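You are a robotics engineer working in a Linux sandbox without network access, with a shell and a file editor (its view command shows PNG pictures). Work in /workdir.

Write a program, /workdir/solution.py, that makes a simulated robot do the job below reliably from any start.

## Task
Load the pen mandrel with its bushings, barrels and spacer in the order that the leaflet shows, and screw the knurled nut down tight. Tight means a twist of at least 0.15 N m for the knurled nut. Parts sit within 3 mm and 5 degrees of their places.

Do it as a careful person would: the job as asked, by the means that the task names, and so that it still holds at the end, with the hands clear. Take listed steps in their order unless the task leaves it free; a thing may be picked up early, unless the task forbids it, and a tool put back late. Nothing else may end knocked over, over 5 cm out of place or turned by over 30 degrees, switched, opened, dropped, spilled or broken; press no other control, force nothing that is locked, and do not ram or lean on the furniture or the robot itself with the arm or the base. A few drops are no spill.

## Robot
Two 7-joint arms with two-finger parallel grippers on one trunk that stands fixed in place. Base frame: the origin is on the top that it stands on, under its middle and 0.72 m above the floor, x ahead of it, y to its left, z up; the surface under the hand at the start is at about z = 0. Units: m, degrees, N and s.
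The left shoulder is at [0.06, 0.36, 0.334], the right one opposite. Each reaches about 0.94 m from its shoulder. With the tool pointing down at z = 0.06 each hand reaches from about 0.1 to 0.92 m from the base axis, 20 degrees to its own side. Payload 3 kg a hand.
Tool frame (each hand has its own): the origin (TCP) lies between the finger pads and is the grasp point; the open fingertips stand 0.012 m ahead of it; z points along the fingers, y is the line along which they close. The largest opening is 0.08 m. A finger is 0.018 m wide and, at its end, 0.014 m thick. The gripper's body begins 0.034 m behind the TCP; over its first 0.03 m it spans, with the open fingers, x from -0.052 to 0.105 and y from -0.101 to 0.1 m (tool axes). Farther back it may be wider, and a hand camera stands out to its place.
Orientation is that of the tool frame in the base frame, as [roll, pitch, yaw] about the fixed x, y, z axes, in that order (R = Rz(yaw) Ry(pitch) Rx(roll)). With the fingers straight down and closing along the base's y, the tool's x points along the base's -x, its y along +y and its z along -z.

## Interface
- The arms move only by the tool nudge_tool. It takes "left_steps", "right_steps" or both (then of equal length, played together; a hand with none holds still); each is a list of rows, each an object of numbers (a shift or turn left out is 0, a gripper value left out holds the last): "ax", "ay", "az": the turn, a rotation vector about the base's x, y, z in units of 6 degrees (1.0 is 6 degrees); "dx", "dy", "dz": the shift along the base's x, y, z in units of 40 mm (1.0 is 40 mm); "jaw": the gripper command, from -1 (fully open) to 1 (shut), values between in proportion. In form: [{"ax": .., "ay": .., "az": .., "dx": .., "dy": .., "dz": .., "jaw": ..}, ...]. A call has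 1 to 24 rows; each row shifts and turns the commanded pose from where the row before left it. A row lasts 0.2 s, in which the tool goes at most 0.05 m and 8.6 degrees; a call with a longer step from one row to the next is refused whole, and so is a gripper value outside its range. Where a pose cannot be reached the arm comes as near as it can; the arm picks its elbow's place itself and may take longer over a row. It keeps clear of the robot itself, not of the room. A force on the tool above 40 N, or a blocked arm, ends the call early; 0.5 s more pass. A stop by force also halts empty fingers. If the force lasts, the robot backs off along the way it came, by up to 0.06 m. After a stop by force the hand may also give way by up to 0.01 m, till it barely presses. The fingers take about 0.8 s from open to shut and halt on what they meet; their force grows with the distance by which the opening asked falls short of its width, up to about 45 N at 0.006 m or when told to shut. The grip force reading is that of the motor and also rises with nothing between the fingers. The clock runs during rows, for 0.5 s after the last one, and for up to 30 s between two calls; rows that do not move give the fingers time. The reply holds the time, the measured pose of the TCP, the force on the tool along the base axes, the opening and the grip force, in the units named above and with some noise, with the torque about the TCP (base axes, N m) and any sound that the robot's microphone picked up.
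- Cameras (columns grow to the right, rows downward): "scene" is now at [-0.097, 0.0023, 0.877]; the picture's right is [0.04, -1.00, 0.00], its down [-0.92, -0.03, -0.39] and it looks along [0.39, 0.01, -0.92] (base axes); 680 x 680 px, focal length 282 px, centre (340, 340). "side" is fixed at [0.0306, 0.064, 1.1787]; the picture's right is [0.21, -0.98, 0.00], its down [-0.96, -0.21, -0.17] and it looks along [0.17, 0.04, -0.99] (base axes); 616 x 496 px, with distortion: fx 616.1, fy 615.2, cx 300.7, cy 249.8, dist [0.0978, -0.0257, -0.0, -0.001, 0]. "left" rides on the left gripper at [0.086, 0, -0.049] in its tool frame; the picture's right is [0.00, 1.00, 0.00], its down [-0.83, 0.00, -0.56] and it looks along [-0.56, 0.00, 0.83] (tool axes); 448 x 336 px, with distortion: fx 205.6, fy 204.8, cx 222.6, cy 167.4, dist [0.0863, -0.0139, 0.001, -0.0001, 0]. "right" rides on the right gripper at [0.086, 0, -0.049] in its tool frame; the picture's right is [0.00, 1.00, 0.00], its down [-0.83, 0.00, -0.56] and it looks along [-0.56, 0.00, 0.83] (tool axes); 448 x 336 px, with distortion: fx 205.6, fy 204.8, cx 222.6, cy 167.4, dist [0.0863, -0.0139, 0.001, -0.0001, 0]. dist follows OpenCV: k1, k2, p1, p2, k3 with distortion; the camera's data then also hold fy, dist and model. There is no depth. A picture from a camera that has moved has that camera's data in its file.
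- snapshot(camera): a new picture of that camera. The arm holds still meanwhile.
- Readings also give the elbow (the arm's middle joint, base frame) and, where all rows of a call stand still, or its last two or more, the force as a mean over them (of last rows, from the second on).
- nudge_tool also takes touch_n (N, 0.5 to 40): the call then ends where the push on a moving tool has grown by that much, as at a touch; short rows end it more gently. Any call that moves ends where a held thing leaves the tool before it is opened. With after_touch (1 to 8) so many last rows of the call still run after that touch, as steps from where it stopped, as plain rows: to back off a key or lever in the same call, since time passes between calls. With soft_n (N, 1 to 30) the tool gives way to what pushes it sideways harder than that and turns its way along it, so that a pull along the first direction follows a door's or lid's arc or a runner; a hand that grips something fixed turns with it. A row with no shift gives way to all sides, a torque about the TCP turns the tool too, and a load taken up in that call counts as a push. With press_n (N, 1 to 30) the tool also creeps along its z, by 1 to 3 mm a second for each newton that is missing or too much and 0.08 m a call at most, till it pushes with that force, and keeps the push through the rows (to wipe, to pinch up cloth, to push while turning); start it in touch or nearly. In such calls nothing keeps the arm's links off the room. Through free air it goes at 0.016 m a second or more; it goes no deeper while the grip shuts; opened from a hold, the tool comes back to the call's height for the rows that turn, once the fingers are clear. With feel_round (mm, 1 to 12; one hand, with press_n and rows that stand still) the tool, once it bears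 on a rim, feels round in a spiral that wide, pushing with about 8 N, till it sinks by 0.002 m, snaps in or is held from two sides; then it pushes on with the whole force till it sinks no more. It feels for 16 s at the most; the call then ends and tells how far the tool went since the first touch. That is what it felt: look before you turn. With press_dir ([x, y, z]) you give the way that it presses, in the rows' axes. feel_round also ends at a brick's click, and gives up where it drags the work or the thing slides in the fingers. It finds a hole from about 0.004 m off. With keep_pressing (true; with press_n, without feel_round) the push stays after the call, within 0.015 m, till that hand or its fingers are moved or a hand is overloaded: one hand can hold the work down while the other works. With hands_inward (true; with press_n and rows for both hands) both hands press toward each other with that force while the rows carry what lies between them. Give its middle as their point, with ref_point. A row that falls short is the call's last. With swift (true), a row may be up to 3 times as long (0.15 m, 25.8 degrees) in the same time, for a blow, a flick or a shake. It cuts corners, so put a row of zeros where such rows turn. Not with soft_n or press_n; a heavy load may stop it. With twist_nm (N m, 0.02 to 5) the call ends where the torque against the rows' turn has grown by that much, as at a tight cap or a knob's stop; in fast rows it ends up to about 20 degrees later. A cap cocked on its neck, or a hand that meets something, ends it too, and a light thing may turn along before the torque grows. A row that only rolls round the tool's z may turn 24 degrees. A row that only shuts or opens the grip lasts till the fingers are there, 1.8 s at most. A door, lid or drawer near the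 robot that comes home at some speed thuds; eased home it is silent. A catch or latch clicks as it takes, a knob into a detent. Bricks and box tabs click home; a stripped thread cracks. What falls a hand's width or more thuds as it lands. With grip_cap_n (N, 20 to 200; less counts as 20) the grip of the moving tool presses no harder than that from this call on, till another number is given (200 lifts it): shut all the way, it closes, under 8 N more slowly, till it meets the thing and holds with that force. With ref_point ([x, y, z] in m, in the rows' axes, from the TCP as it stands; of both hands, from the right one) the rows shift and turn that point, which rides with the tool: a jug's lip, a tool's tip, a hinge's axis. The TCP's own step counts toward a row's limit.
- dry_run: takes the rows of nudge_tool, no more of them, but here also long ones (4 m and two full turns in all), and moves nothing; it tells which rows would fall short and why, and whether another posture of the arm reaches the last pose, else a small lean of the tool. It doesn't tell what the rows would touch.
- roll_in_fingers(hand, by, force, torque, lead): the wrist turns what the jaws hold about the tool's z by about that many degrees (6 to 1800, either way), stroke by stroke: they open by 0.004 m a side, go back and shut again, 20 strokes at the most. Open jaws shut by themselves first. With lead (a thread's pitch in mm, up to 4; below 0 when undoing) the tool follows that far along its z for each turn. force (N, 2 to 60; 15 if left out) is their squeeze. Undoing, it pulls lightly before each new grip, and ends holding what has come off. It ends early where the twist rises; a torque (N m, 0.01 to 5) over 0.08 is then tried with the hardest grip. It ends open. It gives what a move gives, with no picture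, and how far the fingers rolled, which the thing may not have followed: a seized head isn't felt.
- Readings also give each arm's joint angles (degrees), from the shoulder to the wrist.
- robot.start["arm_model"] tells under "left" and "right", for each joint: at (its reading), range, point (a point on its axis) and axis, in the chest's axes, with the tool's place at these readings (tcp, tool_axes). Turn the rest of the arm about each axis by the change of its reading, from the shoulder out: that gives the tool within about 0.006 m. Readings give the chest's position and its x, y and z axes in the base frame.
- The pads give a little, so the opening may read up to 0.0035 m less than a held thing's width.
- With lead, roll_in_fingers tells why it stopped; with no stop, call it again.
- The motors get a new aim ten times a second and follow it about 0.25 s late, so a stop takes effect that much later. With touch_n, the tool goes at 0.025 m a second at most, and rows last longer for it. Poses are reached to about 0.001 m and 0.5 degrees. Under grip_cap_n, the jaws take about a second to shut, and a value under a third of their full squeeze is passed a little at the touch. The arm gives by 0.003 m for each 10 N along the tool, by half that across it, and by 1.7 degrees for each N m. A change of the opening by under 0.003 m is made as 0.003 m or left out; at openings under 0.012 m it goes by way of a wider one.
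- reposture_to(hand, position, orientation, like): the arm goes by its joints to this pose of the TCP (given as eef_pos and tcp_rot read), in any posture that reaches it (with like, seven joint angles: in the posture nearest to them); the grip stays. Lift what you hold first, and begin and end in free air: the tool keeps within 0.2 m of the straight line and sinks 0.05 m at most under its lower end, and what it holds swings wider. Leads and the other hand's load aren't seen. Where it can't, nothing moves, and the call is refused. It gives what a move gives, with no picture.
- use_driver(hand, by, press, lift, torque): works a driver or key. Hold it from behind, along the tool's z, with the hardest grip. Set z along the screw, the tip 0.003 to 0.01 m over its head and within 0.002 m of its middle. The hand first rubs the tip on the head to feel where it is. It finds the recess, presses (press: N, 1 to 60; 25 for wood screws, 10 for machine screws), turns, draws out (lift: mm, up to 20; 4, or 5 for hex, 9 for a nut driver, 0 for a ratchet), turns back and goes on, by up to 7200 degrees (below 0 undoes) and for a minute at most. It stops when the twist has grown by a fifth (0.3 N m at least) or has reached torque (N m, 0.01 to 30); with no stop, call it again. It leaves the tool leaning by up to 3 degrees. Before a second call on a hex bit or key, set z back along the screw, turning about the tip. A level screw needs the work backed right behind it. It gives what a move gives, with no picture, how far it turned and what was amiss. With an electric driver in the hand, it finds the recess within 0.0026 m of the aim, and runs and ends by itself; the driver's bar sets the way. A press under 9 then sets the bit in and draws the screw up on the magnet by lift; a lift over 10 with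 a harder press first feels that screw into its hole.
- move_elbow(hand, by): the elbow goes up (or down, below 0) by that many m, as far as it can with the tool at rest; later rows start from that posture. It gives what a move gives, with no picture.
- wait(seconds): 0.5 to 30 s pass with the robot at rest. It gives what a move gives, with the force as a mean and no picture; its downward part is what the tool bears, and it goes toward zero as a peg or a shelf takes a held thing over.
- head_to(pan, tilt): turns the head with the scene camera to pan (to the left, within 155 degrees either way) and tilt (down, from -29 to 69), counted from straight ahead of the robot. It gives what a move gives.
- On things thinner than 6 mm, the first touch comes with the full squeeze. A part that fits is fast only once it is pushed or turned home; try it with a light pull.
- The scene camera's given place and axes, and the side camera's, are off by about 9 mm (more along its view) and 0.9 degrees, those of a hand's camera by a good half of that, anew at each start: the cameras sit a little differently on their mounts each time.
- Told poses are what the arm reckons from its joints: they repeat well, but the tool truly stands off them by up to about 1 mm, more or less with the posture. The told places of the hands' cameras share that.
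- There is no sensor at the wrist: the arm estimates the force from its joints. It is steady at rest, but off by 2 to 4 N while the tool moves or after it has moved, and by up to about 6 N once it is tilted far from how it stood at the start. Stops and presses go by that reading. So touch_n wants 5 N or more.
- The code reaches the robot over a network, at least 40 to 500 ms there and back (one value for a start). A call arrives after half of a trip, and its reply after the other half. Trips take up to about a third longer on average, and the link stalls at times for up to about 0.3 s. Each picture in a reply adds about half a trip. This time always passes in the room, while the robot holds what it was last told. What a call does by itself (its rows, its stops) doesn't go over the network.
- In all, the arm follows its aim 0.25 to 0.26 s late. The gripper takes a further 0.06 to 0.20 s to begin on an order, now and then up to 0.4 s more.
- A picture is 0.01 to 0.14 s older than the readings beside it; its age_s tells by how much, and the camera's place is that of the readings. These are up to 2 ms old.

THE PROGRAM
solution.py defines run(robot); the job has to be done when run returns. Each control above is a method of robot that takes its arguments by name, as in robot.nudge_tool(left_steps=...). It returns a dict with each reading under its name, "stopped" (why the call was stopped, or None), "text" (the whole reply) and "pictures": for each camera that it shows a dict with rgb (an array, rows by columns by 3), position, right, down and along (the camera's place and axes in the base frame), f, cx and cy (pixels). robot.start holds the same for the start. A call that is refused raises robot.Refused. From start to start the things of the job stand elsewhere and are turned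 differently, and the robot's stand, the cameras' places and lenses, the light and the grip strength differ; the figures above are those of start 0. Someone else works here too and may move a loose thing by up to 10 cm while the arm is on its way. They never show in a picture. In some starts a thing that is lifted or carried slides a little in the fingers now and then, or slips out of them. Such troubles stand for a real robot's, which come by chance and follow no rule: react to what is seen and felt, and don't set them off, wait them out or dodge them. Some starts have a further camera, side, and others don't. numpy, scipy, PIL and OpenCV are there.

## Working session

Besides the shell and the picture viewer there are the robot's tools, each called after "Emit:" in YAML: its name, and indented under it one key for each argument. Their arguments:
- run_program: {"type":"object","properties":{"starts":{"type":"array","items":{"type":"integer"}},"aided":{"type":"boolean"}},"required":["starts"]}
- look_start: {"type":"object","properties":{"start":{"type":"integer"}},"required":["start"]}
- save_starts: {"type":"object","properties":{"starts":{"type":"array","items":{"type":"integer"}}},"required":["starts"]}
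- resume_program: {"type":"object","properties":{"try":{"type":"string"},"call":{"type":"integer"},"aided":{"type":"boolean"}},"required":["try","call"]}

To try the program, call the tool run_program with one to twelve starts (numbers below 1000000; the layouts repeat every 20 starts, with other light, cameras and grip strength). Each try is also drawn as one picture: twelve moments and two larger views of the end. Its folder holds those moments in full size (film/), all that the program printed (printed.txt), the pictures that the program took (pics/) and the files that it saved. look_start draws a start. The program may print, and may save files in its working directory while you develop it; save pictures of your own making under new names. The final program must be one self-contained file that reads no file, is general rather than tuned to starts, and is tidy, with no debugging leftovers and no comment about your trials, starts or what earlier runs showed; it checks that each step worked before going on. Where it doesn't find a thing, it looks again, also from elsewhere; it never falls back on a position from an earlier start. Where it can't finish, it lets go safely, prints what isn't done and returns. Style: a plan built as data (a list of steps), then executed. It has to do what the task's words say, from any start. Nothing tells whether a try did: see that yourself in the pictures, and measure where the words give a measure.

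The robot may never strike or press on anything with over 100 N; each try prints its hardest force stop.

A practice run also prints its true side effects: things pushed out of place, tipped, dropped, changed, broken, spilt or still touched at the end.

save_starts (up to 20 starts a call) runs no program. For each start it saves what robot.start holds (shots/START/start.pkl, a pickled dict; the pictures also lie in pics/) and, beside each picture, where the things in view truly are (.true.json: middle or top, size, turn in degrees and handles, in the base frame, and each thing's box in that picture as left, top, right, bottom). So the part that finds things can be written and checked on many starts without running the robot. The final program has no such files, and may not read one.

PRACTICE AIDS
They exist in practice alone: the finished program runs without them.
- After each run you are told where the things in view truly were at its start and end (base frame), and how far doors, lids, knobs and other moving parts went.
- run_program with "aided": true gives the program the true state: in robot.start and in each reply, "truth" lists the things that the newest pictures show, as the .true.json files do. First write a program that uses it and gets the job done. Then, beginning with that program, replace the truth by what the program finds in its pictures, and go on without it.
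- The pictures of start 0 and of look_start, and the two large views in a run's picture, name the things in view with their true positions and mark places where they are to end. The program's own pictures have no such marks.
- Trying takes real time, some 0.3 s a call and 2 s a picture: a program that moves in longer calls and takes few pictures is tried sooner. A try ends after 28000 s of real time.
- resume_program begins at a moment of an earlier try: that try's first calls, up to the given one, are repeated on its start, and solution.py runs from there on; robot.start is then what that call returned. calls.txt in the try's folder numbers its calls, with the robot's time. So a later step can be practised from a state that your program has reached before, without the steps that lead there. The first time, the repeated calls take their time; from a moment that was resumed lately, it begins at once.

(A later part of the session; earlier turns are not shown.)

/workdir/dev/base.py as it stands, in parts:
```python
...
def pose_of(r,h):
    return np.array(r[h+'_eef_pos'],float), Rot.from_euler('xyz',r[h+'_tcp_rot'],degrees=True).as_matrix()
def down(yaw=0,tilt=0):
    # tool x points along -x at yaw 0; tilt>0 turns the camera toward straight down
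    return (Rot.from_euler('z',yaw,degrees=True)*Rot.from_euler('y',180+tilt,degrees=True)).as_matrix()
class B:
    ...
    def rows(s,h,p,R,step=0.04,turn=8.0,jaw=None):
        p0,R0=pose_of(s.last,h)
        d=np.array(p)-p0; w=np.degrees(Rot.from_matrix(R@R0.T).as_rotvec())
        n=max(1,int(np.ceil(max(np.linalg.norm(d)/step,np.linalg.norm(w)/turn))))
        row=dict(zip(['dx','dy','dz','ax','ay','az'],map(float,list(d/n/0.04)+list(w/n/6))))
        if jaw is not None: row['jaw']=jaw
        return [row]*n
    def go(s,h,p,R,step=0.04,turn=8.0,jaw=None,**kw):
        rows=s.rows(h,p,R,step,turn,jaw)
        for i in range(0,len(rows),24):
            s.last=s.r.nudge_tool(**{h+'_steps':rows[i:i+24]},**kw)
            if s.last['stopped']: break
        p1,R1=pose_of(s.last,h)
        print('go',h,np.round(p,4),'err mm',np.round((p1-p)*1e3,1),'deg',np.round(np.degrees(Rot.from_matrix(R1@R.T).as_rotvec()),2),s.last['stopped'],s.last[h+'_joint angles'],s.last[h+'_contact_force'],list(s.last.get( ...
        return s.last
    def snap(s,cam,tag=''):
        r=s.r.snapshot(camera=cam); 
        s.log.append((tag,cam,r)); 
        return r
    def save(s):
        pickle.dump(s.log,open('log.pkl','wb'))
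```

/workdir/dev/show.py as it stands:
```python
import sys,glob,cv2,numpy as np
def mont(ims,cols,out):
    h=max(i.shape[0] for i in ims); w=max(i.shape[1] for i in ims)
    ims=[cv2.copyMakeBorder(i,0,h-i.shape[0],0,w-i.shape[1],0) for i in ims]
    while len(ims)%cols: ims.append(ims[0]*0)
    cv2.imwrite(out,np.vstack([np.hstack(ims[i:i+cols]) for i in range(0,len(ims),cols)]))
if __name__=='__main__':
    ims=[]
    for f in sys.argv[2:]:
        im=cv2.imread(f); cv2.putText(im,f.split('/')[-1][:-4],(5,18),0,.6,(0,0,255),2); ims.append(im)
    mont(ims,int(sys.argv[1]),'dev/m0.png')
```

View /workdir/dev/m0.png

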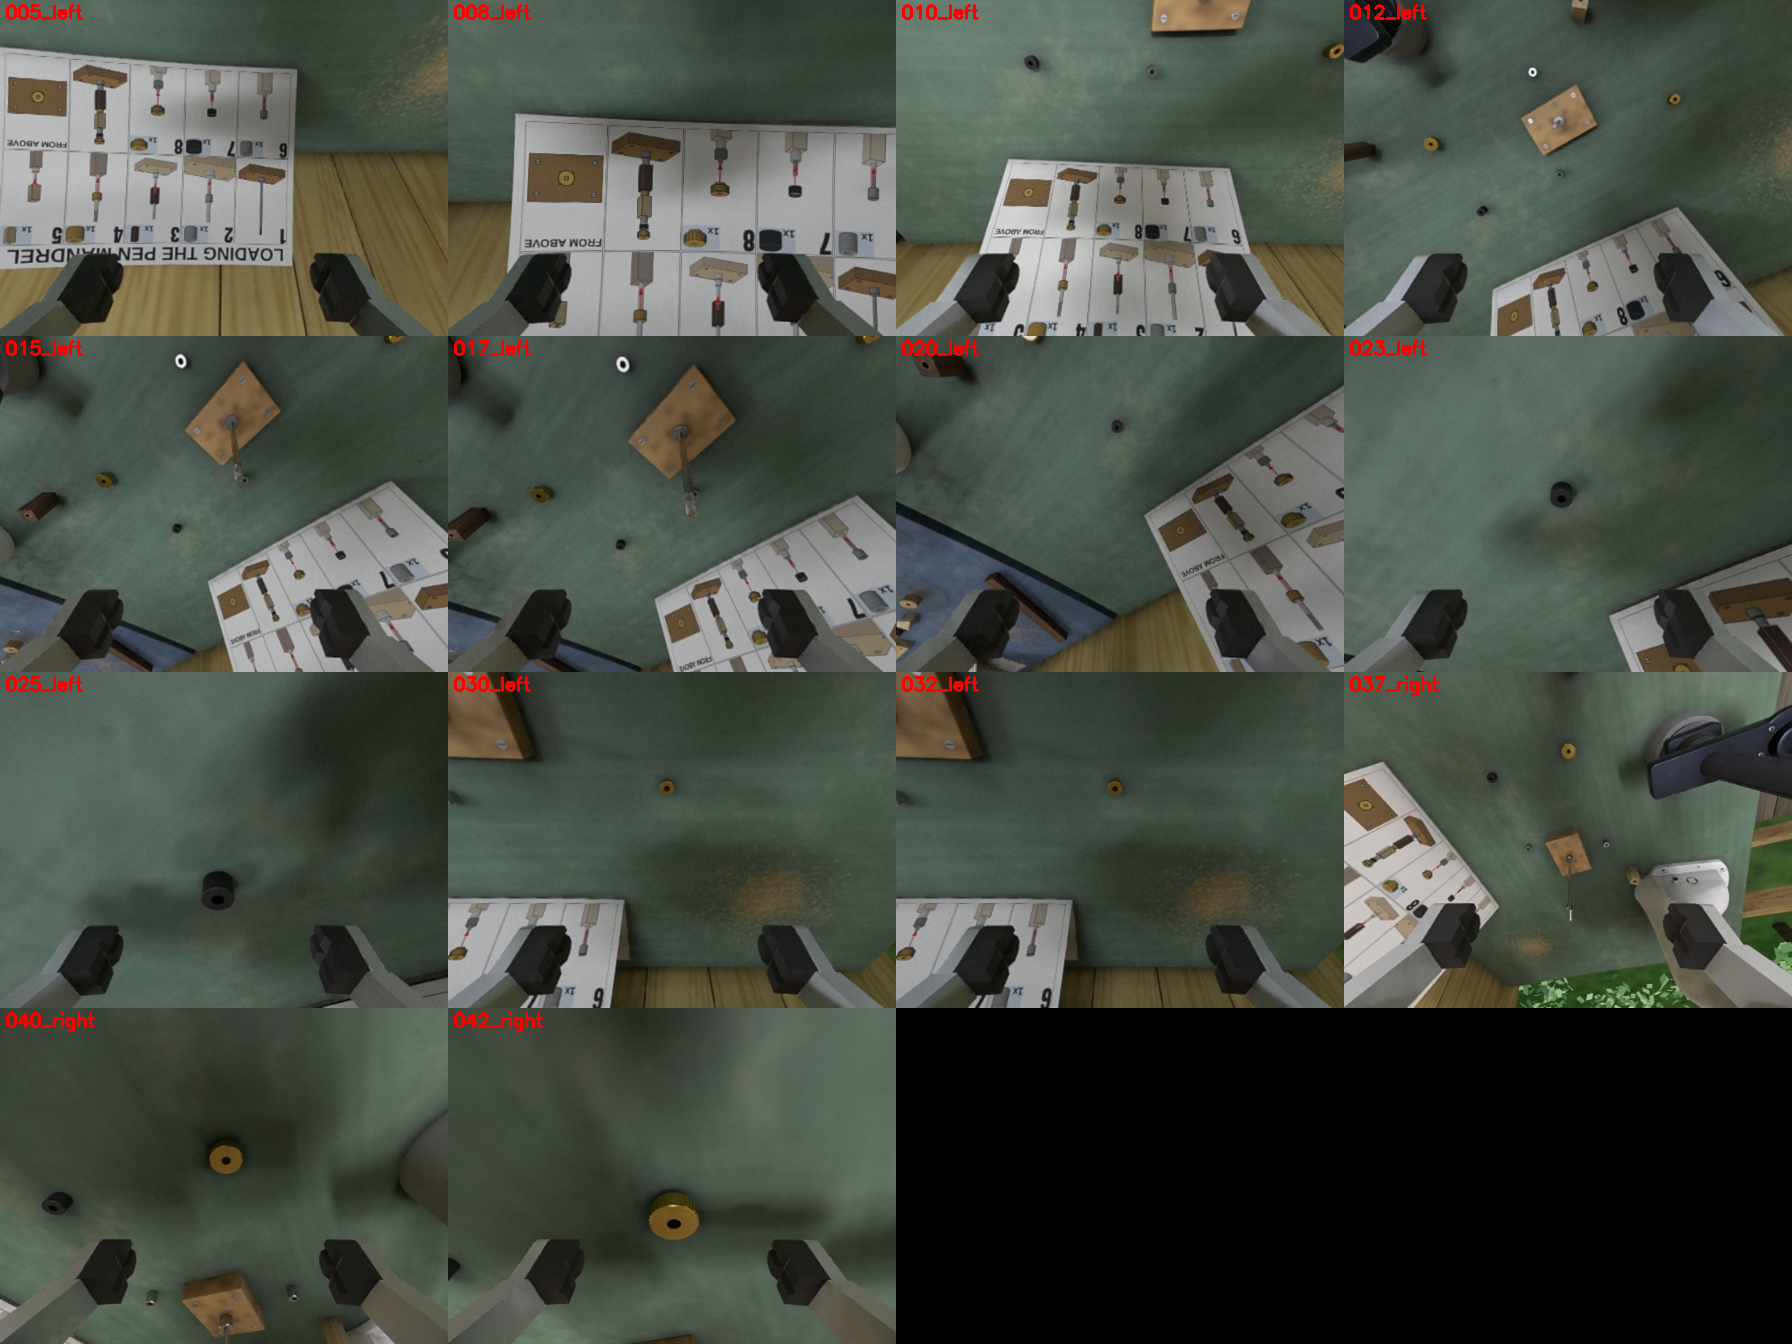

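```bash
cd /workdir; python3 - <<'E'
import cv2,sys
sys.path.insert(0,'dev')
from show import mont
P='runs/002_start0/pics/'
def c(f,x0,y0,x1,y1,k,rot=False):
    im=cv2.imread(P+f+'.png')[y0:y1,x0:x1]
    if rot: im=im[::-1,::-1]
    return cv2.resize(im,None,fx=k,fy=k,interpolation=cv2.INTER_CUBIC)
mont([c('008_left',150,115,310,255,4,True),c('017_left',170,20,300,190,3.3),c('037_right',180,140,280,260,4.6)],3,'dev/m0.png')
E
cat runs/002_start0/pics/017_left.json; grep -c . runs/002_start0/printed.txt
```

```text
{"position": [0.1893, 0.1908, 0.2889], "right": [0.7071, 0.7071, -0.0007], "down": [0.5869, -0.5862, 0.5585], "along": [0.3945, -0.3954, -0.8295], "f": 205.6, "cx": 222.6, "cy": 167.4, "fy": 204.8, "dist": [0.0863, -0.0139, 0.001, -0.0001, 0], "model": "radial", "age_s": 0.022}46
```

View /workdir/dev/m0.png

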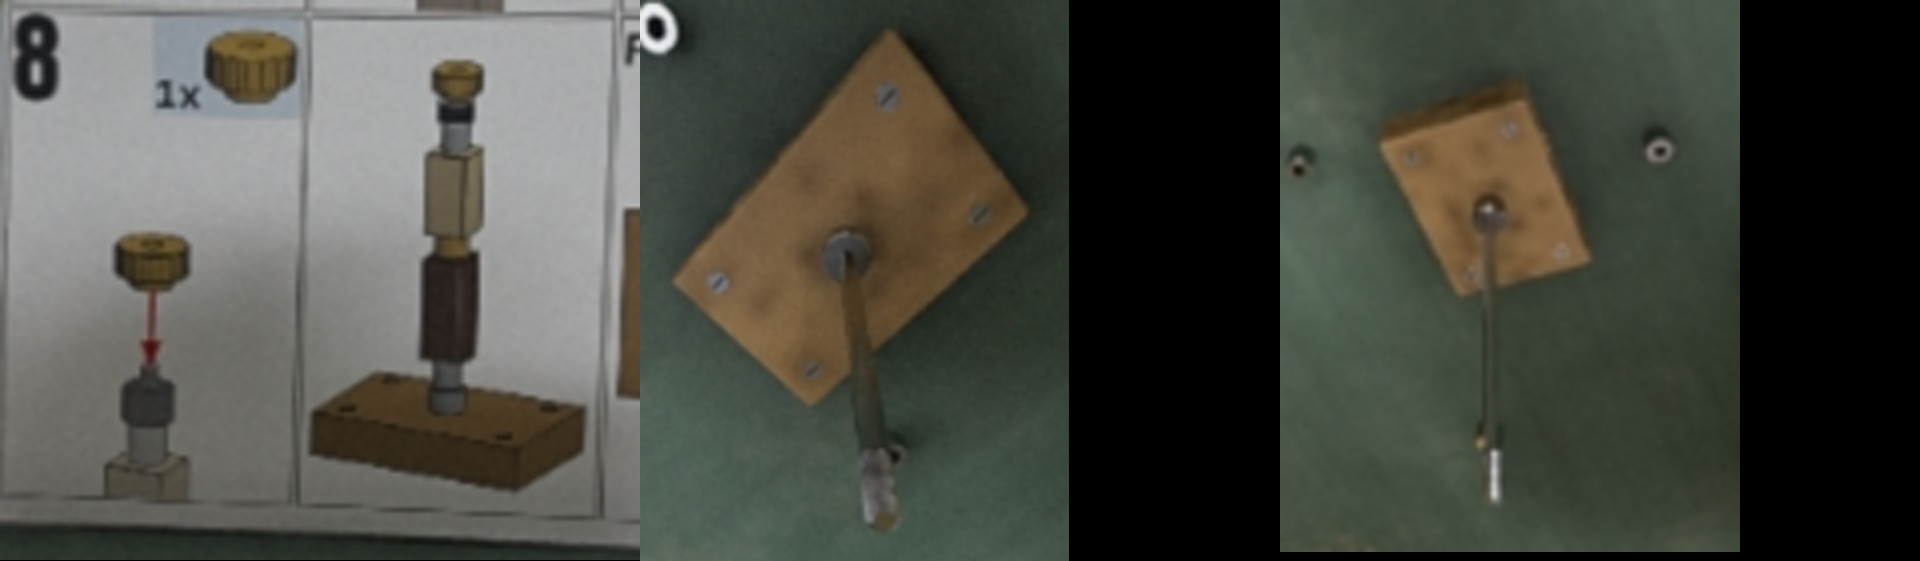

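```bash
cd /workdir; cat > dev/cam.py <<'E'
import numpy as np, cv2, json, glob
from scipy.spatial.transform import Rotation as Rot
from scipy.optimize import least_squares
from scipy.ndimage import map_coordinates, gaussian_filter
class View:
    def __init__(s,pic,mount=np.zeros(6)):
        s.pic=pic; s.rgb=pic['rgb'].astype(np.float32)
        s.R0=Rot.from_matrix(np.array([pic['right'],pic['down'],pic['along']]).T).as_matrix(); s.p0=np.array(pic['position'],float)
        s.K=np.array([[pic['f'],0,pic['cx']],[0,pic.get('fy',pic['f']),pic['cy']],[0,0,1.]]); s.dist=np.array(pic.get('dist',np.zeros(5)),float)
        s.set(mount)
    def set(s,m):
        s.p=s.p0+s.R0@m[:3]; s.R=s.R0@Rot.from_rotvec(m[3:6]).as_matrix(); return s
    def project(s,P):
        q=(np.asarray(P)-s.p)@s.R; z=np.maximum(q[...,2],1e-3); x=q[...,0]/z; y=q[...,1]/z
        k1,k2,p1,p2,k3=s.dist; r2=np.minimum(x*x+y*y,3.); g=1+r2*(k1+r2*(k2+r2*k3))
        return np.stack([s.K[0,0]*(x*g+2*p1*x*y+p2*(r2+2*x*x))+s.K[0,2], s.K[1,1]*(y*g+p1*(r2+2*y*y)+2*p2*x*y)+s.K[1,2]],-1)
    def ray(s,uv):
        n=cv2.undistortPoints(np.array(uv,float).reshape(-1,1,2),s.K,s.dist).reshape(-1,2)
        return np.c_[n,np.ones(len(n))]@s.R.T
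    def on(s,uv,z):
        d=s.ray(uv); return s.p+d*((z-s.p[2])/d[:,2:3])
    def sample(s,uv):
        return np.stack([map_coordinates(s.rgb[...,c],[uv[...,1],uv[...,0]],order=1,mode='nearest') for c in range(3)],-1)
    def ortho(s,c,z,half,res):
        g=np.arange(-half,half+res/2,res); X,Y=np.meshgrid(c[0]+g,c[1]+g,indexing='ij')
        return s.sample(s.project(np.stack([X,Y,X*0+z],-1)))
def load(f):
    p=json.load(open(f[:-4]+'.json')); p['rgb']=cv2.imread(f)[:,:,::-1]; return p
E
python3 - <<'E'
import sys; sys.path.insert(0,'dev')
from cam import *
P='runs/002_start0/pics/'
v=View(load(P+'017_left.png'))
cs=np.array([[890-640,30],[1028-640,212],[812-640,405],[675-640,281],[847-640,257]])/3.3+[170,20]
for z in (.02,):
    Q=v.on(cs,z); print(Q, np.linalg.norm(Q[:4]-np.roll(Q[:4],1,0),axis=1),Q[:4].mean(0))
v=View(load(P+'037_right.png'))
cs=np.array([[1380,143],[1528,101],[1591,260],[1461,296],[1489,213]])-[1280,0]; cs=cs/4.6+[180,140]
Q=v.on(cs,.02); print(Q, np.linalg.norm(Q[:4]-np.roll(Q[:4],1,0),axis=1),Q[:4].mean(0))
for z in (.18,.19,.2): print(v.on([[180+215/4.6,140+500/4.6]],z))
E
```

```text
[[0.2091028  0.20540389 0.02      ]
 [0.28637536 0.20541037 0.02      ]
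 [0.28592419 0.09290917 0.02      ]
 [0.20952077 0.0932384  0.02      ]
 [0.25049192 0.14757289 0.02      ]] [0.11216626 0.07727256 0.1125021  0.07640413] [0.24773078 0.14924046 0.02      ]
[[0.28354106 0.08672022 0.02      ]
 [0.2074539  0.08827656 0.02      ]
 [0.2080808  0.19607242 0.02      ]
 [0.28291145 0.19729992 0.02      ]
 [0.24833986 0.14693482 0.02      ]] [0.1105815  0.07610308 0.10779768 0.07484072] [0.2454968  0.14209228 0.02      ]
[[0.24970689 0.1546436  0.18      ]]
[[0.24489581 0.14083404 0.19      ]]
[[0.24008474 0.12702448 0.2       ]]
```

```bash
cd /workdir; cat > dev/findbase.py <<'E'
import sys,pickle; sys.path.insert(0,'dev')
from cam import *
from show import mont
ims=[]
out={}
for s in range(20):
    d=pickle.load(open(f'shots/{s}/start.pkl','rb')); v=View(d['pictures']['scene'])
    res=.003; c=np.array([.25,.05]); half=.45
    o=v.ortho(c,.02,half,res); L=np.log(o+8); red=L[...,0]-L[...,1]; red-=np.median(red[100:220,80:220])
    m=np.clip(red/.4,0,1).astype(np.float32)
    g=np.arange(-30,31)*res; X,Y=np.meshgrid(g,g,indexing='ij'); best=(-9,)
    for a in np.radians(np.arange(-90,90,3)):
        u=X*np.cos(a)+Y*np.sin(a); w=-X*np.sin(a)+Y*np.cos(a); e=np.maximum(abs(u)-.0375,abs(w)-.055)
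        k=(e<-.003)/(e<-.003).sum()-((e>.005)&(e<.02))/((e>.005)&(e<.02)).sum()
        sc=cv2.filter2D(m,-1,k.astype(np.float32)); i=np.unravel_index(sc.argmax(),sc.shape)
        if sc[i]>best[0]: best=(sc[i],c-half+np.array(i)*res,np.degrees(a))
    t=json.load(open(f'shots/{s}/pics/000_scene.true.json'))['things'][:7]
    p=best[1]; out[s]=(p,best[2])
    print(s,np.round(best[0],2),p.round(3),round(best[2]),'rL %.2f rR %.2f'%(np.hypot(p[0]-.06,p[1]-.36),np.hypot(p[0]-.06,p[1]+.36)),'dist',[int(1e3*np.hypot(*(np.array(x['centre'][:2])-p))) for x in t])
pickle.dump(out,open('dev/bases.pkl','wb'))
d=pickle.load(open(f'shots/19/start.pkl','rb'));d3=pickle.load(open(f'shots/3/start.pkl','rb'));d13=pickle.load(open(f'shots/13/start.pkl','rb'))
mont([x['pictures']['side']['rgb'][:,:,::-1].copy() for x in (d,d3,d13)],3,'dev/m0.png')
E
python3 dev/findbase.py
```

```text
0 0.86 [0.226 0.161] 0 rL 0.26 rR 0.55 dist [65, 342, 199, 142, 123, 250, 231]
1 0.84 [ 0.193 -0.013] 0 rL 0.40 rR 0.37 dist [111, 180, 100, 212, 211, 174, 234]
2 0.81 [0.238 0.158] 0 rL 0.27 rR 0.55 dist [102, 279, 111, 38, 201, 178, 102]
3 0.86 [ 0.205 -0.001] 0 rL 0.39 rR 0.39 dist [165, 238, 105, 266, 204, 289, 114]
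4 0.86 [0.202 0.101] 0 rL 0.30 rR 0.48 dist [147, 127, 137, 112, 121, 137, 172]
5 0.87 [0.178 0.104] 0 rL 0.28 rR 0.48 dist [82, 207, 88, 169, 196, 238, 144]
6 0.81 [0.247 0.149] 0 rL 0.28 rR 0.54 dist [102, 131, 128, 75, 150, 88, 116]
7 0.87 [0.262 0.161] 0 rL 0.28 rR 0.56 dist [125, 151, 200, 186, 323, 106, 108]
8 0.87 [0.253 0.14 ] 0 rL 0.29 rR 0.54 dist [98, 137, 75, 98, 178, 192, 174]
9 0.82 [0.253 0.17 ] 0 rL 0.27 rR 0.56 dist [140, 193, 74, 126, 61, 132, 190]
10 0.86 [0.235 0.134] 0 rL 0.29 rR 0.52 dist [201, 70, 149, 207, 284, 183, 184]
11 0.84 [0.247 0.143] 0 rL 0.29 rR 0.54 dist [158, 307, 199, 245, 99, 251, 150]
12 0.88 [0.244 0.161] 0 rL 0.27 rR 0.55 dist [121, 118, 98, 122, 125, 107, 184]
13 0.86 [0.244 0.164] 0 rL 0.27 rR 0.56 dist [293, 180, 88, 92, 135, 178, 97]
14 0.86 [0.196 0.005] 0 rL 0.38 rR 0.39 dist [72, 105, 218, 171, 117, 300, 124]
15 0.83 [ 0.205 -0.049] 0 rL 0.43 rR 0.34 dist [111, 165, 89, 162, 117, 147, 280]
16 0.86 [0.232 0.164] 0 rL 0.26 rR 0.55 dist [92, 128, 161, 161, 108, 252, 113]
17 0.82 [0.259 0.158] 0 rL 0.28 rR 0.55 dist [81, 76, 190, 135, 179, 198, 264]
18 0.84 [0.241 0.137] 0 rL 0.29 rR 0.53 dist [211, 119, 100, 236, 313, 172, 224]
19 0.86 [0.232 0.161] 0 rL 0.26 rR 0.55 dist [115, 313, 151, 127, 84, 277, 230]
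```

View /workdir/dev/m0.png

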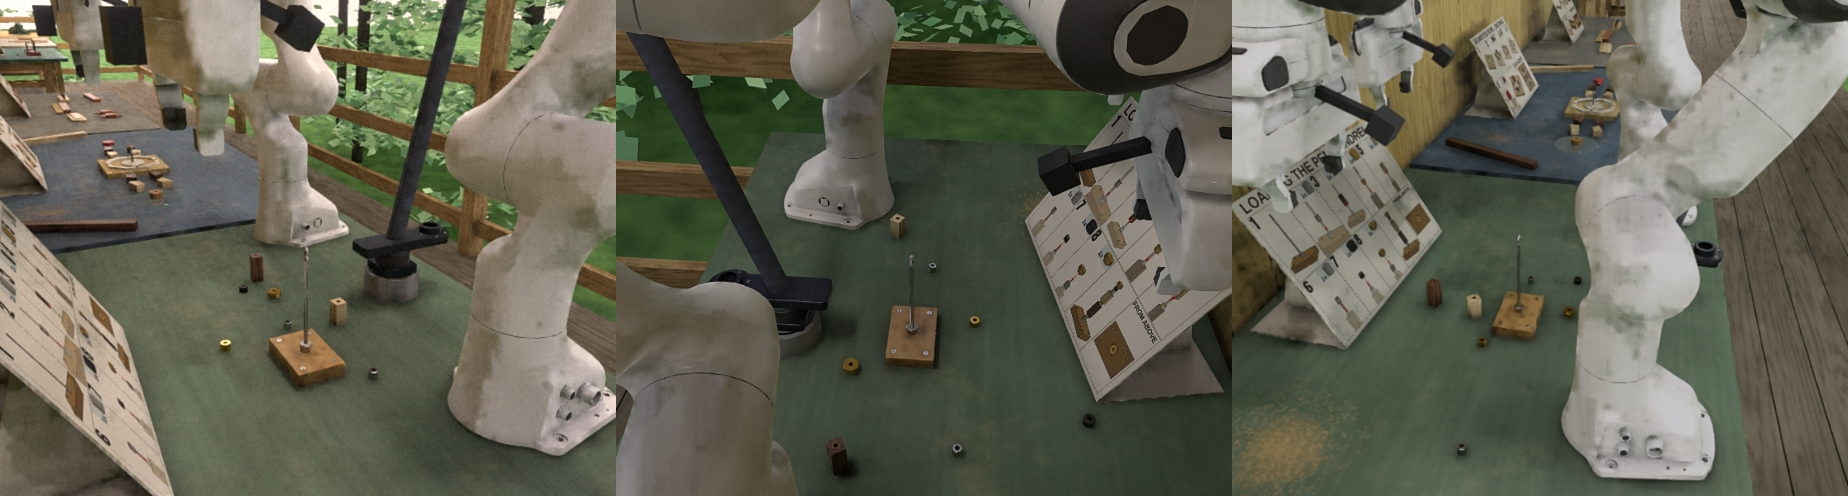

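```bash
cd /workdir; cat > dev/kin.py <<'E'
import numpy as np
from scipy.spatial.transform import Rotation as Rot
class Chain:
    def __init__(s,m,chest):
        s.at=np.radians(m['at']); s.lim=np.radians(m['range']); s.pt=np.array(m['point'])+chest
        s.ax=np.array(m['axis'],float); s.ax/=np.linalg.norm(s.ax,axis=1)[:,None]
        s.tcp=np.array(m['tcp'])+chest; s.R=Rot.from_matrix(np.array(m['tool_axes']).T).as_matrix()
    def fk(s,q):
        R=np.eye(3); t=np.zeros(3); P=[];A=[]
        Rs=Rot.from_rotvec(s.ax*(q-s.at)[:,None]).as_matrix()
        for i in range(7):
            P.append(R@s.pt[i]+t); A.append(R@s.ax[i])
            t=t+R@(s.pt[i]-Rs[i]@s.pt[i]); R=R@Rs[i]
        return R@s.tcp+t,R@s.R,np.array(P),np.array(A)
    def jac(s,q):
        p,R,P,A=s.fk(q); return p,R,np.r_[np.cross(A,p-P).T,A.T]
    def ik(s,q,p,R,n=6):
        for _ in range(n):
            p0,R0,J=s.jac(q); e=np.r_[p-p0,Rot.from_matrix(R@R0.T).as_rotvec()]
            q=q+J.T@np.linalg.solve(J@J.T+1e-5*np.eye(6),e)
        return q
E
python3 - <<'E'
import sys,pickle,re; sys.path.insert(0,'dev')
from kin import *
np.set_printoptions(precision=1,suppress=True,linewidth=150)
d=pickle.load(open('shots/0/start.pkl','rb'))
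C={h:Chain(d['arm_model'][h],np.array(d['chest position'])) for h in ('left','right')}
q={h:C[h].at for h in C}
for l in open('runs/002_start0/printed.txt'):
    if not l.startswith('go '): continue
    h=l.split()[1]; qn=np.radians(eval(re.findall(r'None (\[.*?\])',l)[0]))
    p0,R0,_,_=C[h].fk(q[h]); p1,R1,_,_=C[h].fk(qn); w=Rot.from_matrix(R1@R0.T).as_rotvec(); x=q[h]
    for t in np.linspace(0,1,21)[1:]: x=C[h].ik(x,p0+t*(p1-p0),Rot.from_rotvec(w*t).as_matrix()@R0,2)
    print(h,p1*1e3,np.degrees(qn),np.degrees(x-qn)); q[h]=qn
E
```

```text
left [359.2 149.7 380.6] [  1.1 -39.8  28.5 143.8  18.3  73.2  18.3] [-0.1 -0.   0.1 -0.   0.1  0.  -0.1]
left [400.5 150.5 300.2] [ -0.2 -40.4  39.7 162.3  19.7  31.2  21.5] [-0.3 -0.1  0.3 -0.   0.4  0.1 -0.3]
left [419.6  -0.6 159.9] [-57.8 -23.7 110.  146.3   7.7  10.6  49.3] [-0.2  0.3  0.1  0.  -1.1 -0.   0.8]
left [359.1  51.2 299.2] [ -4.6 -27.5  48.2 142.6  23.7  58.3  27. ] [ 0.1  0.  -0.1  0.  -0.1 -0.   0. ]
left [300.6 129.2 320.4] [  3.2 -30.1  34.8 142.4  16.8  84.4  -3.6] [-0.6 -0.2  0.5 -0.   0.2  0.1 -0.3]
left [250.  129.3 279.9] [ 17.7 -50.9  33.5 164.2  28.4  64.4 -17.8] [ 0.5  0.2 -0.5  0.  -0.4 -0.2  0.4]
left [249.9 130.3 239.4] [ 18.2 -46.1  36.5 167.7  31.   56.7 -17.9] [-0.3 -0.1  0.3 -0.   0.3  0.1 -0.2]
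left [249.  131.  300.3] [ 17.2 -53.   32.  162.3  27.2  68.4 -17.8] [ 0.5  0.2 -0.5  0.  -0.4 -0.2  0.4]
left [324.6 -70.1 299.8] [ -1.9  -9.9  58.7 129.3  10.3  56.5   5.8] [-0.6 -0.2  0.6 -0.   0.2  0.  -0.2]
left [324.8 -68.9  99.1] [ 11.2  24.3  44.  134.8 -33.7  31.7  37.2] [-0.4  0.2  0.4 -0.  -0.4  0.1  0.2]
left [325.3 -70.   41.4] [ 17.3  33.   35.8 131.9 -43.7  27.2  43.6] [ 0.7 -0.3 -0.7  0.1  0.8 -0.3 -0.5]
left [324.3 -69.7 299.3] [ -6.5 -12.3  63.  129.9  13.1  55.9   3.6] [ 0.5  0.2 -0.4  0.  -0.2 -0.   0.2]
left [316.3 337.5 300.1] [-13.8 -58.5  18.1 168.2  17.1  70.  -10.1] [-0.1 -0.   0.1 -0.   0.1  0.  -0. ]
left [318.1 338.2 192.6] [-44.  -70.9  64.5 173.7  62.5  73.6 -38. ] [ 32.4  26.5 -40.3   4.6 -39.3 -27.7  27.6]
left [317.7 338.2 192. ] [-44.  -70.9  64.7 173.7  62.5  73.6 -38. ] [ 0.  0. -0.  0. -0. -0.  0.]
left [315.8 337.4 300.5] [-44.5 -75.7  43.9 165.2  42.1  86.4 -34.2] [-2.6 -2.4  1.6 -0.4  1.9  2.3 -2.1]
left [401.1 450.4 349.6] [-63.4 -48.5  41.  148.1  30.7  75.  -42.4] [-3.7 -2.5  2.6 -0.3  2.8  1.9 -2.5]
right [173.5 -66.1 349.4] [ 42.  -48.   23.4 154.6  17.7  71.8 -17.4] [-0.3 -0.1  0.2 -0.   0.2  0.1 -0.2]
right [174.7 -65.5 100.7] [ 35.4  -7.3  38.4 170.5  17.6  16.  -13.5] [-0.8 -0.1  0.9 -0.   0.5  0.  -0.3]
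right [172.8 -64.7  39.1] [ 45.6  12.2  12.  165.4 -43.9   3.8  31.1] [ 0.4 -0.  -0.3  0.1  0.4 -0.1 -0.3]
right [174.4 -65.6 349.4] [ 38.5 -49.   26.1 154.4  20.2  72.5 -20.1] [-3.9 -1.5  3.1 -0.2  2.7  1.2 -2.6]
```

```bash
cd /workdir; cat > dev/e2.py <<'E'
def run(robot):
    b=B(robot); M=np.array([.246,.145,0])
    h='right'
    b.go(h,M+[0,0,.33],down(70))
    for yaw,tilt,z in [(70,25,.30),(-20,15,.27),(-20,0,.215),(25,0,.215),(70,0,.215),(115,0,.215),(160,0,.215),(160,15,.27),(70,0,.25)]:
        b.go(h,M+[0,0,z],down(yaw,tilt)); b.go(h,M+[0,0,z],down(yaw,tilt)); b.snap(h)
    b.go(h,M+[0,0,.215],down(70),jaw=1); b.go(h,M+[0,0,.215],down(70)); b.go(h,M+[0,0,.215],down(70)); b.snap(h)
    b.go(h,M+[0,0,.19],down(70),step=.002,touch_n=5); print(b.last['text'])
    b.go(h,M+[0,0,.33],down(70),jaw=-1)
    b.go(h,[.4,-.36,.39],down(0))
    h='left'
    b.go(h,M+[0,0,.33],down(-50))
    for yaw,tilt,z in [(-50,25,.30),(-140,15,.27),(-140,0,.215),(-95,0,.215),(-50,0,.215),(-5,0,.215),(40,0,.215),(40,15,.27),(-50,0,.25)]:
        b.go(h,M+[0,0,z],down(yaw,tilt)); b.go(h,M+[0,0,z],down(yaw,tilt)); b.snap(h)
    b.go(h,M+[0,0,.215],down(-50),jaw=1); b.go(h,M+[0,0,.215],down(-50)); b.go(h,M+[0,0,.215],down(-50)); b.snap(h)
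    b.go(h,M+[0,0,.19],down(-50),step=.002,touch_n=5); print(b.last['text'])
    b.go(h,M+[0,0,.33],down(-50),jaw=-1)
E
cat dev/base.py dev/e2.py > solution.py
```

```text
(no output)
```

Emit:
run_program:
  starts: [0]

```text
start 0: the program ran to its end; ended at 77 s after 69 calls; force stops 0; side effects: none; picture: runs/003_start0/film.png
truly, at the start (base frame, m): steel bushing middle [0.161, 0.152, 0.007], turned -148.0 degrees; long walnut barrel middle [0.128, -0.167, 0.027], turned 45.0 degrees; brass bushing middle [0.317, 0.338, 0.006], turned -6.0 degrees; short maple barrel middle [0.124, 0.26, 0.021], turned -130.0 degrees; steel bushing middle [0.334, 0.101, 0.007], turned -31.0 degrees; mandrel spacer middle [0.325, -0.069, 0.006], turned 131.0 degrees; knurled nut middle [0.174, -0.065, 0.007], turned -161.0 degrees; ash turning square middle [0.655, -0.07, 0.62], turned -85.0 degrees
truly, at the end (base frame, m): steel bushing middle [0.161, 0.152, 0.007], turned -148.0 degrees; long walnut barrel middle [0.128, -0.167, 0.027], turned 45.0 degrees; brass bushing middle [0.317, 0.338, 0.006], turned -6.0 degrees; short maple barrel middle [0.124, 0.26, 0.021], turned -130.0 degrees; steel bushing middle [0.334, 0.101, 0.007], turned -31.0 degrees; mandrel spacer middle [0.325, -0.069, 0.006], turned 131.0 degrees; knurled nut middle [0.174, -0.065, 0.007], turned -161.0 degrees; pen mandrel leaflet middle [0.594, 0.052, 0.133], turned -93.0 degrees
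 63.3
go left [0.246 0.145 0.27 ] err mm [-0.1  0.5 -0.4] deg [ 0.18 -0.37 -0.07] None [10.3, -50.7, 30.6, 165.6, 39.3, 71.6, 53.3] [-0.3, 2.0, -2.3] [] 64.6
go left [0.246 0.145 0.27 ] err mm [-0.2 -0.5 -0.2] deg [ 0.22  0.19 -0.08] None [10.2, -50.2, 30.6, 165.3, 39.3, 71.9, 53.4] [-0.2, 2.1, -0.7] [] 65.4
go left [0.246 0.145 0.25 ] err mm [-0.1 -0.6  1.4] deg [ 0.11  0.49 -0.3 ] None [28.2, -47.1, 23.8, 169.5, 20.9, 57.2, -17.1] [-1.0, 1.0, -1.0] [] 68.6
go left [0.246 0.145 0.25 ] err mm [-0.4  0.4 -0.9] deg [ 0.14 -0.01 -0.1 ] None [28.3, -47.4, 24.1, 170.0, 20.9, 56.6, -16.9] [-0.7, 1.2, 1.6] [] 69.4
go left [0.246 0.145 0.215] err mm [ 0.  -0.2  0.7] deg [-0.04 -0.42  0.3 ] None [28.8, -42.5, 26.1, 172.9, 22.9, 48.6, -16.5] [-0.6, 0.1, 1.3] [] 70.9
go left [0.246 0.145 0.215] err mm [-0.1 -0.2 -0.4] deg [-0.06  0.08  0.3 ] None [28.7, -42.0, 25.8, 172.7, 23.0, 48.7, -16.8] [0.1, -0.3, 1.2] [] 71.7
go left [0.246 0.145 0.215] err mm [-0.1 -0.3 -0.3] deg [-0.06  0.08 -0.2 ] None [28.8, -42.0, 25.7, 172.7, 22.9, 48.6, -17.2] [0.4, -0.6, 0.4] [] 72.5
go left [0.246 0.145 0.19 ] err mm [ 0.4 -0.3 10.5] deg [-0.06  0.08 -0.2 ] stopped in row 10 (left hand): the force on the tool changed by as much as was asked; the commanded pose now lies on the row's line, as far along as the tool got [28.9, -39.2, 26.4, 173.6, 23.5, 45.0, -17.3] [-1.7, 0.0, 0.8] [] 75.3
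clock: 75.3
left_eef_pos: [0.2464, 0.1447, 0.2005]
left_tcp_rot: [-179.9, 0.0, 129.8]
left_contact_force: [-1.7, 0.0, 0.8]
left_torque: [-0.02, -0.2, -0.16]
left_gripper_width: 0.0
left_finger_force: 23.6
left_joint angles: [28.9, -39.2, 26.4, 173.6, 23.5, 45.0, -17.3]
left_elbow: [-0.0832, 0.3969, 0.6259]
right_eef_pos: [0.3995, -0.3607, 0.3902]
right_tcp_rot: [-179.8, 0.0, -179.7]
right_contact_force: [0.9, -0.2, -0.1]
right_torque: [0.11, 0.22, 0.02]
right_gripper_width: 0.08
right_finger_force: 0.0
right_joint angles: [-0.9, -40.0, 0.7, 146.8, 0.3, 73.2, -0.8]
right_elbow: [-0.0801, -0.3569, 0.6289]
left joints allow a turn about the tool's z of: [190.0, -160.0]
chest position: [-0.0001, 0.0, 0.3339]
chest axes: [[1.0, 0.0, 0.0], [0.0, 1.0, 0.0], [0.0, 0.0, 1.0]]
head pan, tilt: [2.0, 67.1]
stopped in row 10 (left hand): the force on the tool changed by as much as was asked; the commanded pose now lies on the row's line, as far along as the tool got
go left [0.246 0.145 0.33 ] err mm [-0.5  0.8  0.2] deg [-0.02 -0.28  0.3 ] None [27.4, -53.9, 19.6, 161.4, 16.5, 71.3, -15.8] [0.7, 2.1, -2.1] [] 76.7
```

```bash
cd /workdir; grep -E "^go right.*0.19 " runs/003_start0/printed.txt | cut -c1-90; python3 - <<'E'
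import cv2,sys,glob
sys.path.insert(0,'dev')
from show import mont
fs=sorted(f for f in glob.glob('runs/003_start0/pics/*.png') if '000_' not in f)
print([f.split('/')[-1] for f in fs])
ims=[cv2.imread(f) for f in fs]
sel=[0,2,4,9,10,12,14,19]
mont([ims[i] for i in sel],4,'dev/m0.png')
E
```

```text
go right [0.246 0.145 0.215] err mm [ 0.9  0.1 -0.2] deg [-0.19  0.07  0.1 ] None [24.9, 1
go right [0.246 0.145 0.215] err mm [-0.7  0.2  0.1] deg [-0.19  0.07 -0.2 ] None [31.3, 9
go right [0.246 0.145 0.215] err mm [0.2 0.1 0.1] deg [-0.19  0.07  0.3 ] None [31.2, 9.4,
go right [0.246 0.145 0.19 ] err mm [ 0.2 -0.1 10.8] deg [-0.1  -0.28 -0.1 ] stopped in ro
go right [0.246 0.145 0.33 ] err mm [-0.4 -0.2  0.1] deg [ 0.07  0.19 -0.1 ] None [29.7, -
['005_right.png', '008_right.png', '012_right.png', '015_right.png', '019_right.png', '022_right.png', '026_right.png', '029_right.png', '033_right.png', '037_right.png', '046_left.png', '050_left.png', '053_left.png', '057_left.png', '060_left.png', '064_left.png', '067_left.png', '070_left.png', '074_left.png', '079_left.png']
```

View /workdir/dev/m0.png

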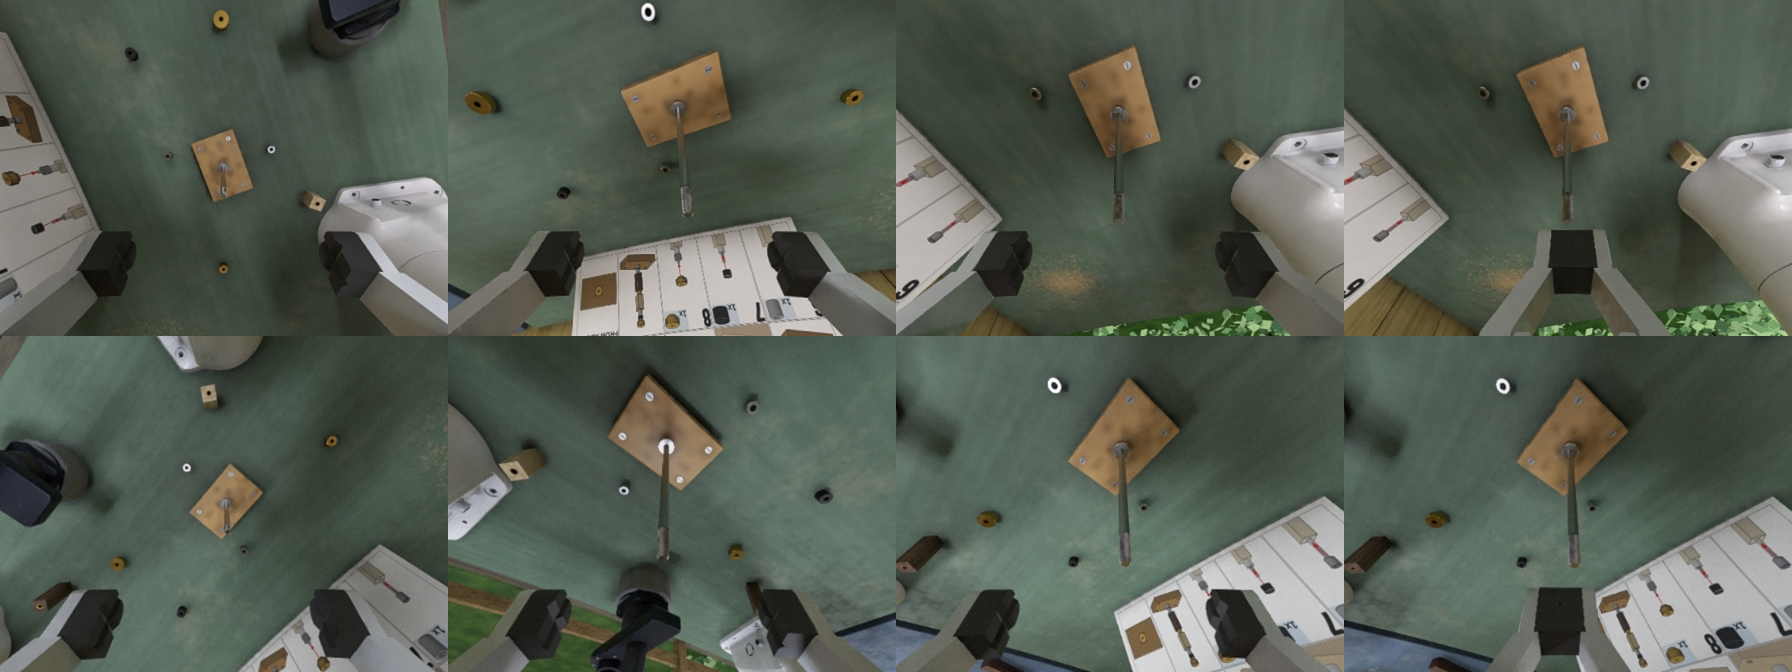

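```bash
cd /workdir; cat > dev/cal.py <<'E'
import sys; sys.path.insert(0,'dev')
from cam import *
from scipy.ndimage import gaussian_filter1d, uniform_filter1d
from show import mont
np.set_printoptions(precision=2,suppress=True,linewidth=150)
fs=sorted(f for f in glob.glob('runs/003_start0/pics/*.png') if '000_' not in f)
def snap_edges(v,P,T,reach,chan=None,sign=0):
    uv=v.project(P); t=v.project(P+1e-4*T)-uv; t/=np.linalg.norm(t,axis=1)[:,None]; n=np.c_[t[:,1],-t[:,0]]
    s=np.arange(-reach,reach+.01,.25); pr=v.sample(uv[:,None]+s[None,:,None]*n[:,None])
    pr=uniform_filter1d(pr,3,axis=0,mode='nearest')
    g=gaussian_filter1d(pr,2.5,axis=1,order=1,mode='nearest')
    g=np.linalg.norm(g,axis=2) if chan is None else abs(g@chan)
    i=np.clip(g.argmax(1),1,len(s)-2); k=np.arange(len(i)); a,b,c=g[k,i-1],g[k,i],g[k,i+1]
    off=s[i]+.25*np.clip(.5*(a-c)/np.minimum(a-2*b+c,-1e-9),-1,1)
    ok=(uv>3).all(1)&(uv[:,0]<444)&(uv[:,1]<332)&(abs(off)<reach-.3)
    return uv+off[:,None]*n,n,b*ok
def model(x,v,kinds=None):
    c=np.r_[x[6:8],0]; a=x[8]; hx,hy,hz=x[9:12]; ex=np.array([np.cos(a),np.sin(a),0]); ey=np.array([-ex[1],ex[0],0]); ez=np.array([0,0,1.]); out=[]
    t=np.linspace(-.85,.85,20)[:,None]
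    for nrm,h,tan,l in [(ex,hx,ey,hy),(-ex,hx,-ey,hy),(ey,hy,-ex,hx),(-ey,hy,ex,hx)]:
        out.append((c+nrm*h+tan*l*t+ez*hz,tan+0*t,(v.p-c)@nrm-h))
    c=np.r_[x[12:14],0]; d=v.p-c; d[2]=0; L=np.linalg.norm(d); d/=L; e=np.array([-d[1],d[0],0]); r=x[14]
    z=np.linspace(.172,.185,20)[:,None]
    for s in (1,-1): out.append((c+s*e*r+d*r*r/L+ez*z,ez+0*z,-1))
    return out
for h in ('right','left'):
    V=[View(load(f)) for f in fs if h in f]
    x=np.r_[np.zeros(6),.246,.145,0,.0375,.055,.02,.246,.145,.003]
    for reach in (10,7,4,3,2.5,2,2):
        obs=[]
        for vi,v in enumerate(V):
            v.set(x[:6])
            for k,(P,T,side) in enumerate(model(x,v)):
                if k>=4 and (reach>3 or v.p0[2]>.28): continue
                if side>0 and reach>3: continue
                if 0<side<.05: continue
                q,n,w=snap_edges(v,P,T,reach,np.array([1,-1,0]) if k<4 and side<0 else None); obs.append((vi,k,q,n,w>.3))
        def res(x,full=False):
            M=[model(x,v.set(x[:6])) for v in V]
            r=[((V[vi].project(M[vi][k][0])-q)*n).sum(1)*w for vi,k,q,n,w in obs]
            if full: return r
            pri=np.r_[x[:3]/.005,x[3:6]/.01,(x[9:12]-[.0375,.055,.02])/(.002 if reach<=3 else .0001),(x[12:14]-x[6:8])/.002,(x[14]-.003)/.001]*.3
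            return np.r_[np.concatenate(r),pri]
        x=least_squares(res,x,loss='soft_l1',f_scale=.3,x_scale=1e-3).x
    print(h,'mount mm',x[:3]*1e3,'deg',np.degrees(x[3:6]),'base',x[6:8]*1e3,np.degrees(x[8]).round(2),x[9:12]*1e3,'rod',x[12:]*1e3)
    r=res(x,True)
    for vi in range(len(V)): print(vi,[(o[1],round(float(np.median(a)),2),round(float(np.std(a)),2)) for o,a in zip(obs,r) if o[0]==vi])
    np.save(f'dev/mount0_{h}.npy',x[:6])
E
python3 dev/cal.py
```

```text
right mount mm [-1.43  7.    7.64] deg [-0.12  0.02 -0.35] base [250.92 148.62] 0.3 [37.97 55.57 20.44] rod [250.32 148.7    2.15]
0 [(0, 0.26, 0.08), (1, -0.02, 0.08), (2, 0.11, 0.16), (3, -0.05, 0.09)]
1 [(0, 0.09, 0.1), (2, 0.05, 0.07), (3, -0.09, 0.05)]
2 [(0, 0.08, 0.07), (2, -0.17, 0.07), (3, 0.15, 0.1), (4, 0.39, 0.12), (5, -1.21, 0.4)]
3 [(0, -0.04, 0.13), (2, -0.04, 0.05), (3, -0.09, 0.1), (4, -1.57, 0.54), (5, 1.38, 0.13)]
4 [(0, -0.04, 0.09), (1, 0.12, 0.07), (2, -0.06, 0.15), (4, 0.29, 0.53), (5, 0.08, 0.1)]
5 [(0, -0.14, 0.09), (1, 0.14, 0.06), (2, 0.25, 0.17), (4, 0.14, 0.36), (5, -1.13, 0.11)]
6 [(1, -0.16, 0.1), (2, 0.16, 0.1), (3, -0.03, 0.05), (4, 0.14, 0.74), (5, 0.38, 0.5)]
7 [(1, -0.33, 0.07), (2, -0.08, 0.06), (3, 0.1, 0.1)]
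8 [(0, 0.08, 0.09), (1, -0.06, 0.05), (2, -0.13, 0.15)]
9 [(0, -0.08, 0.06), (1, 0.14, 0.08), (2, 0.05, 0.19), (4, -0.23, 0.23), (5, 0.12, 0.11)]
left mount mm [ 1.6  -3.27  9.43] deg [-0.29  0.37  0.17] base [250.6  149.78] -0.37 [38.14 55.73 18.46] rod [250.02 149.79   2.62]
0 [(0, 0.12, 0.18), (2, 0.02, 0.11), (3, -0.06, 0.07)]
1 [(1, 0.11, 0.14), (2, 0.07, 0.1), (3, 0.06, 0.11)]
2 [(1, -0.0, 0.2), (2, -0.08, 0.15), (3, 0.0, 0.08), (4, -0.41, 0.77), (5, 0.5, 0.35)]
3 [(0, 0.01, 0.1), (1, -0.08, 0.09), (3, -0.08, 0.22), (4, -0.67, 0.4), (5, 0.04, 0.21)]
4 [(0, 0.05, 0.3), (3, 0.15, 0.05), (4, 0.29, 0.13), (5, -0.36, 0.16)]
5 [(0, -0.0, 0.14), (2, -0.04, 0.11), (3, -0.1, 0.06), (4, 1.07, 0.19), (5, -0.19, 0.5)]
6 [(0, 0.07, 0.14), (2, 0.09, 0.15), (4, -1.02, 0.12), (5, 0.62, 0.56)]
7 [(0, 0.01, 0.25), (2, -0.07, 0.11), (3, 0.09, 0.08)]
8 [(0, -0.08, 0.29), (3, -0.05, 0.07)]
9 [(0, -0.11, 0.2), (3, 0.06, 0.07), (4, 0.23, 0.11), (5, -0.22, 0.12)]
```

```bash
cd /workdir; cat >> dev/base.py <<'E'
    def raw(s,h,rows,tag='',**kw):
        s.last=s.r.nudge_tool(**{h+'_steps':rows},**kw); r=s.last
        extra=[l for l in r['text'].split('\n') if not l.startswith(('left_','right_','chest','head','clock','left joints','right joints'))]
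        print(tag,np.round(np.array(r[h+'_eef_pos'])*1e3,1).tolist(),r[h+'_tcp_rot'],'F',r[h+'_contact_force'],'T',r[h+'_torque'],'w',r[h+'_gripper_width'],r[h+'_finger_force'],r['clock'],extra)
        return r
    def q(s,h,p,R,**kw):
        import io,contextlib
        with contextlib.redirect_stdout(io.StringIO()): return s.go(h,p,R,**kw)
    def fine(s,h,p,R,n=4,tol=.00015):
        for i in range(n):
            e=np.array(p)-pose_of(s.last,h)[0]
            if np.linalg.norm(e[:2])<tol and abs(e[2])<.0005: break
            s.raw(h,s.rows(h,p,R,step=.02)+[{}],' fine')
E
cat > dev/e3.py <<'E'
def run(robot):
    b=B(robot); M=np.array([.2505,.1487,0]); h='right'; P=np.array([.334,.101,0]); R=down(20)
    b.q(h,P+[0,0,.3],R,jaw=0.)
    b.q(h,P+[0,0,.1],R); b.snap(h)
    b.q(h,P+[0,0,.04],R); b.snap(h)
    b.raw(h,[{},{}],'still'); b.raw(h,[{},{}],'still')
    for i in range(4): b.raw(h,[{'dx':.0002/.04},{}],'+.2')
    for i in range(4): b.raw(h,[{'dx':-.0002/.04},{}],'-.2')
    b.fine(h,P+[0,0,.04],R)
    b.raw(h,b.rows(h,P+[0,0,.008],R,step=.004),'down',touch_n=6)
    b.fine(h,P+[0,0,.0135],R); b.snap(h)
    b.raw(h,[{'jaw':1}],'shut'); b.raw(h,[{},{}]); b.snap(h)
    b.q(h,P+[0,0,.22],R); b.snap(h)
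    b.q(h,M+[0,0,.22],R)
    for off in (2.0,1.5,1.0,.6,0,-.6,-1,-1.5,-2):
        T=M+R[:,1]*off*1e-3
        b.q(h,T+[0,0,.207],R); b.fine(h,T+[0,0,.207],R)
        if off==0: b.snap(h)
        b.raw(h,b.rows(h,T+[0,0,.190],R,step=.002),f'OFF {off}',touch_n=5)
        b.raw(h,[{'dz':.25}]*2)
    b.q(h,M+[0,0,.207],R); b.fine(h,M+[0,0,.207],R)
    b.raw(h,[{}]*6,'feel',press_n=8,feel_round=4); b.snap(h)
    b.raw(h,b.rows(h,np.r_[pose_of(b.last,h)[0][:2],.165],R,step=.004),'deep',touch_n=8); b.snap(h)
    b.raw(h,[{'jaw':.2}],'open'); b.raw(h,[{},{}]); b.snap(h)
    b.q(h,M+[0,0,.26],R); b.snap(h)
E
cat dev/base.py dev/e3.py > solution.py
```

```text
(no output)
```

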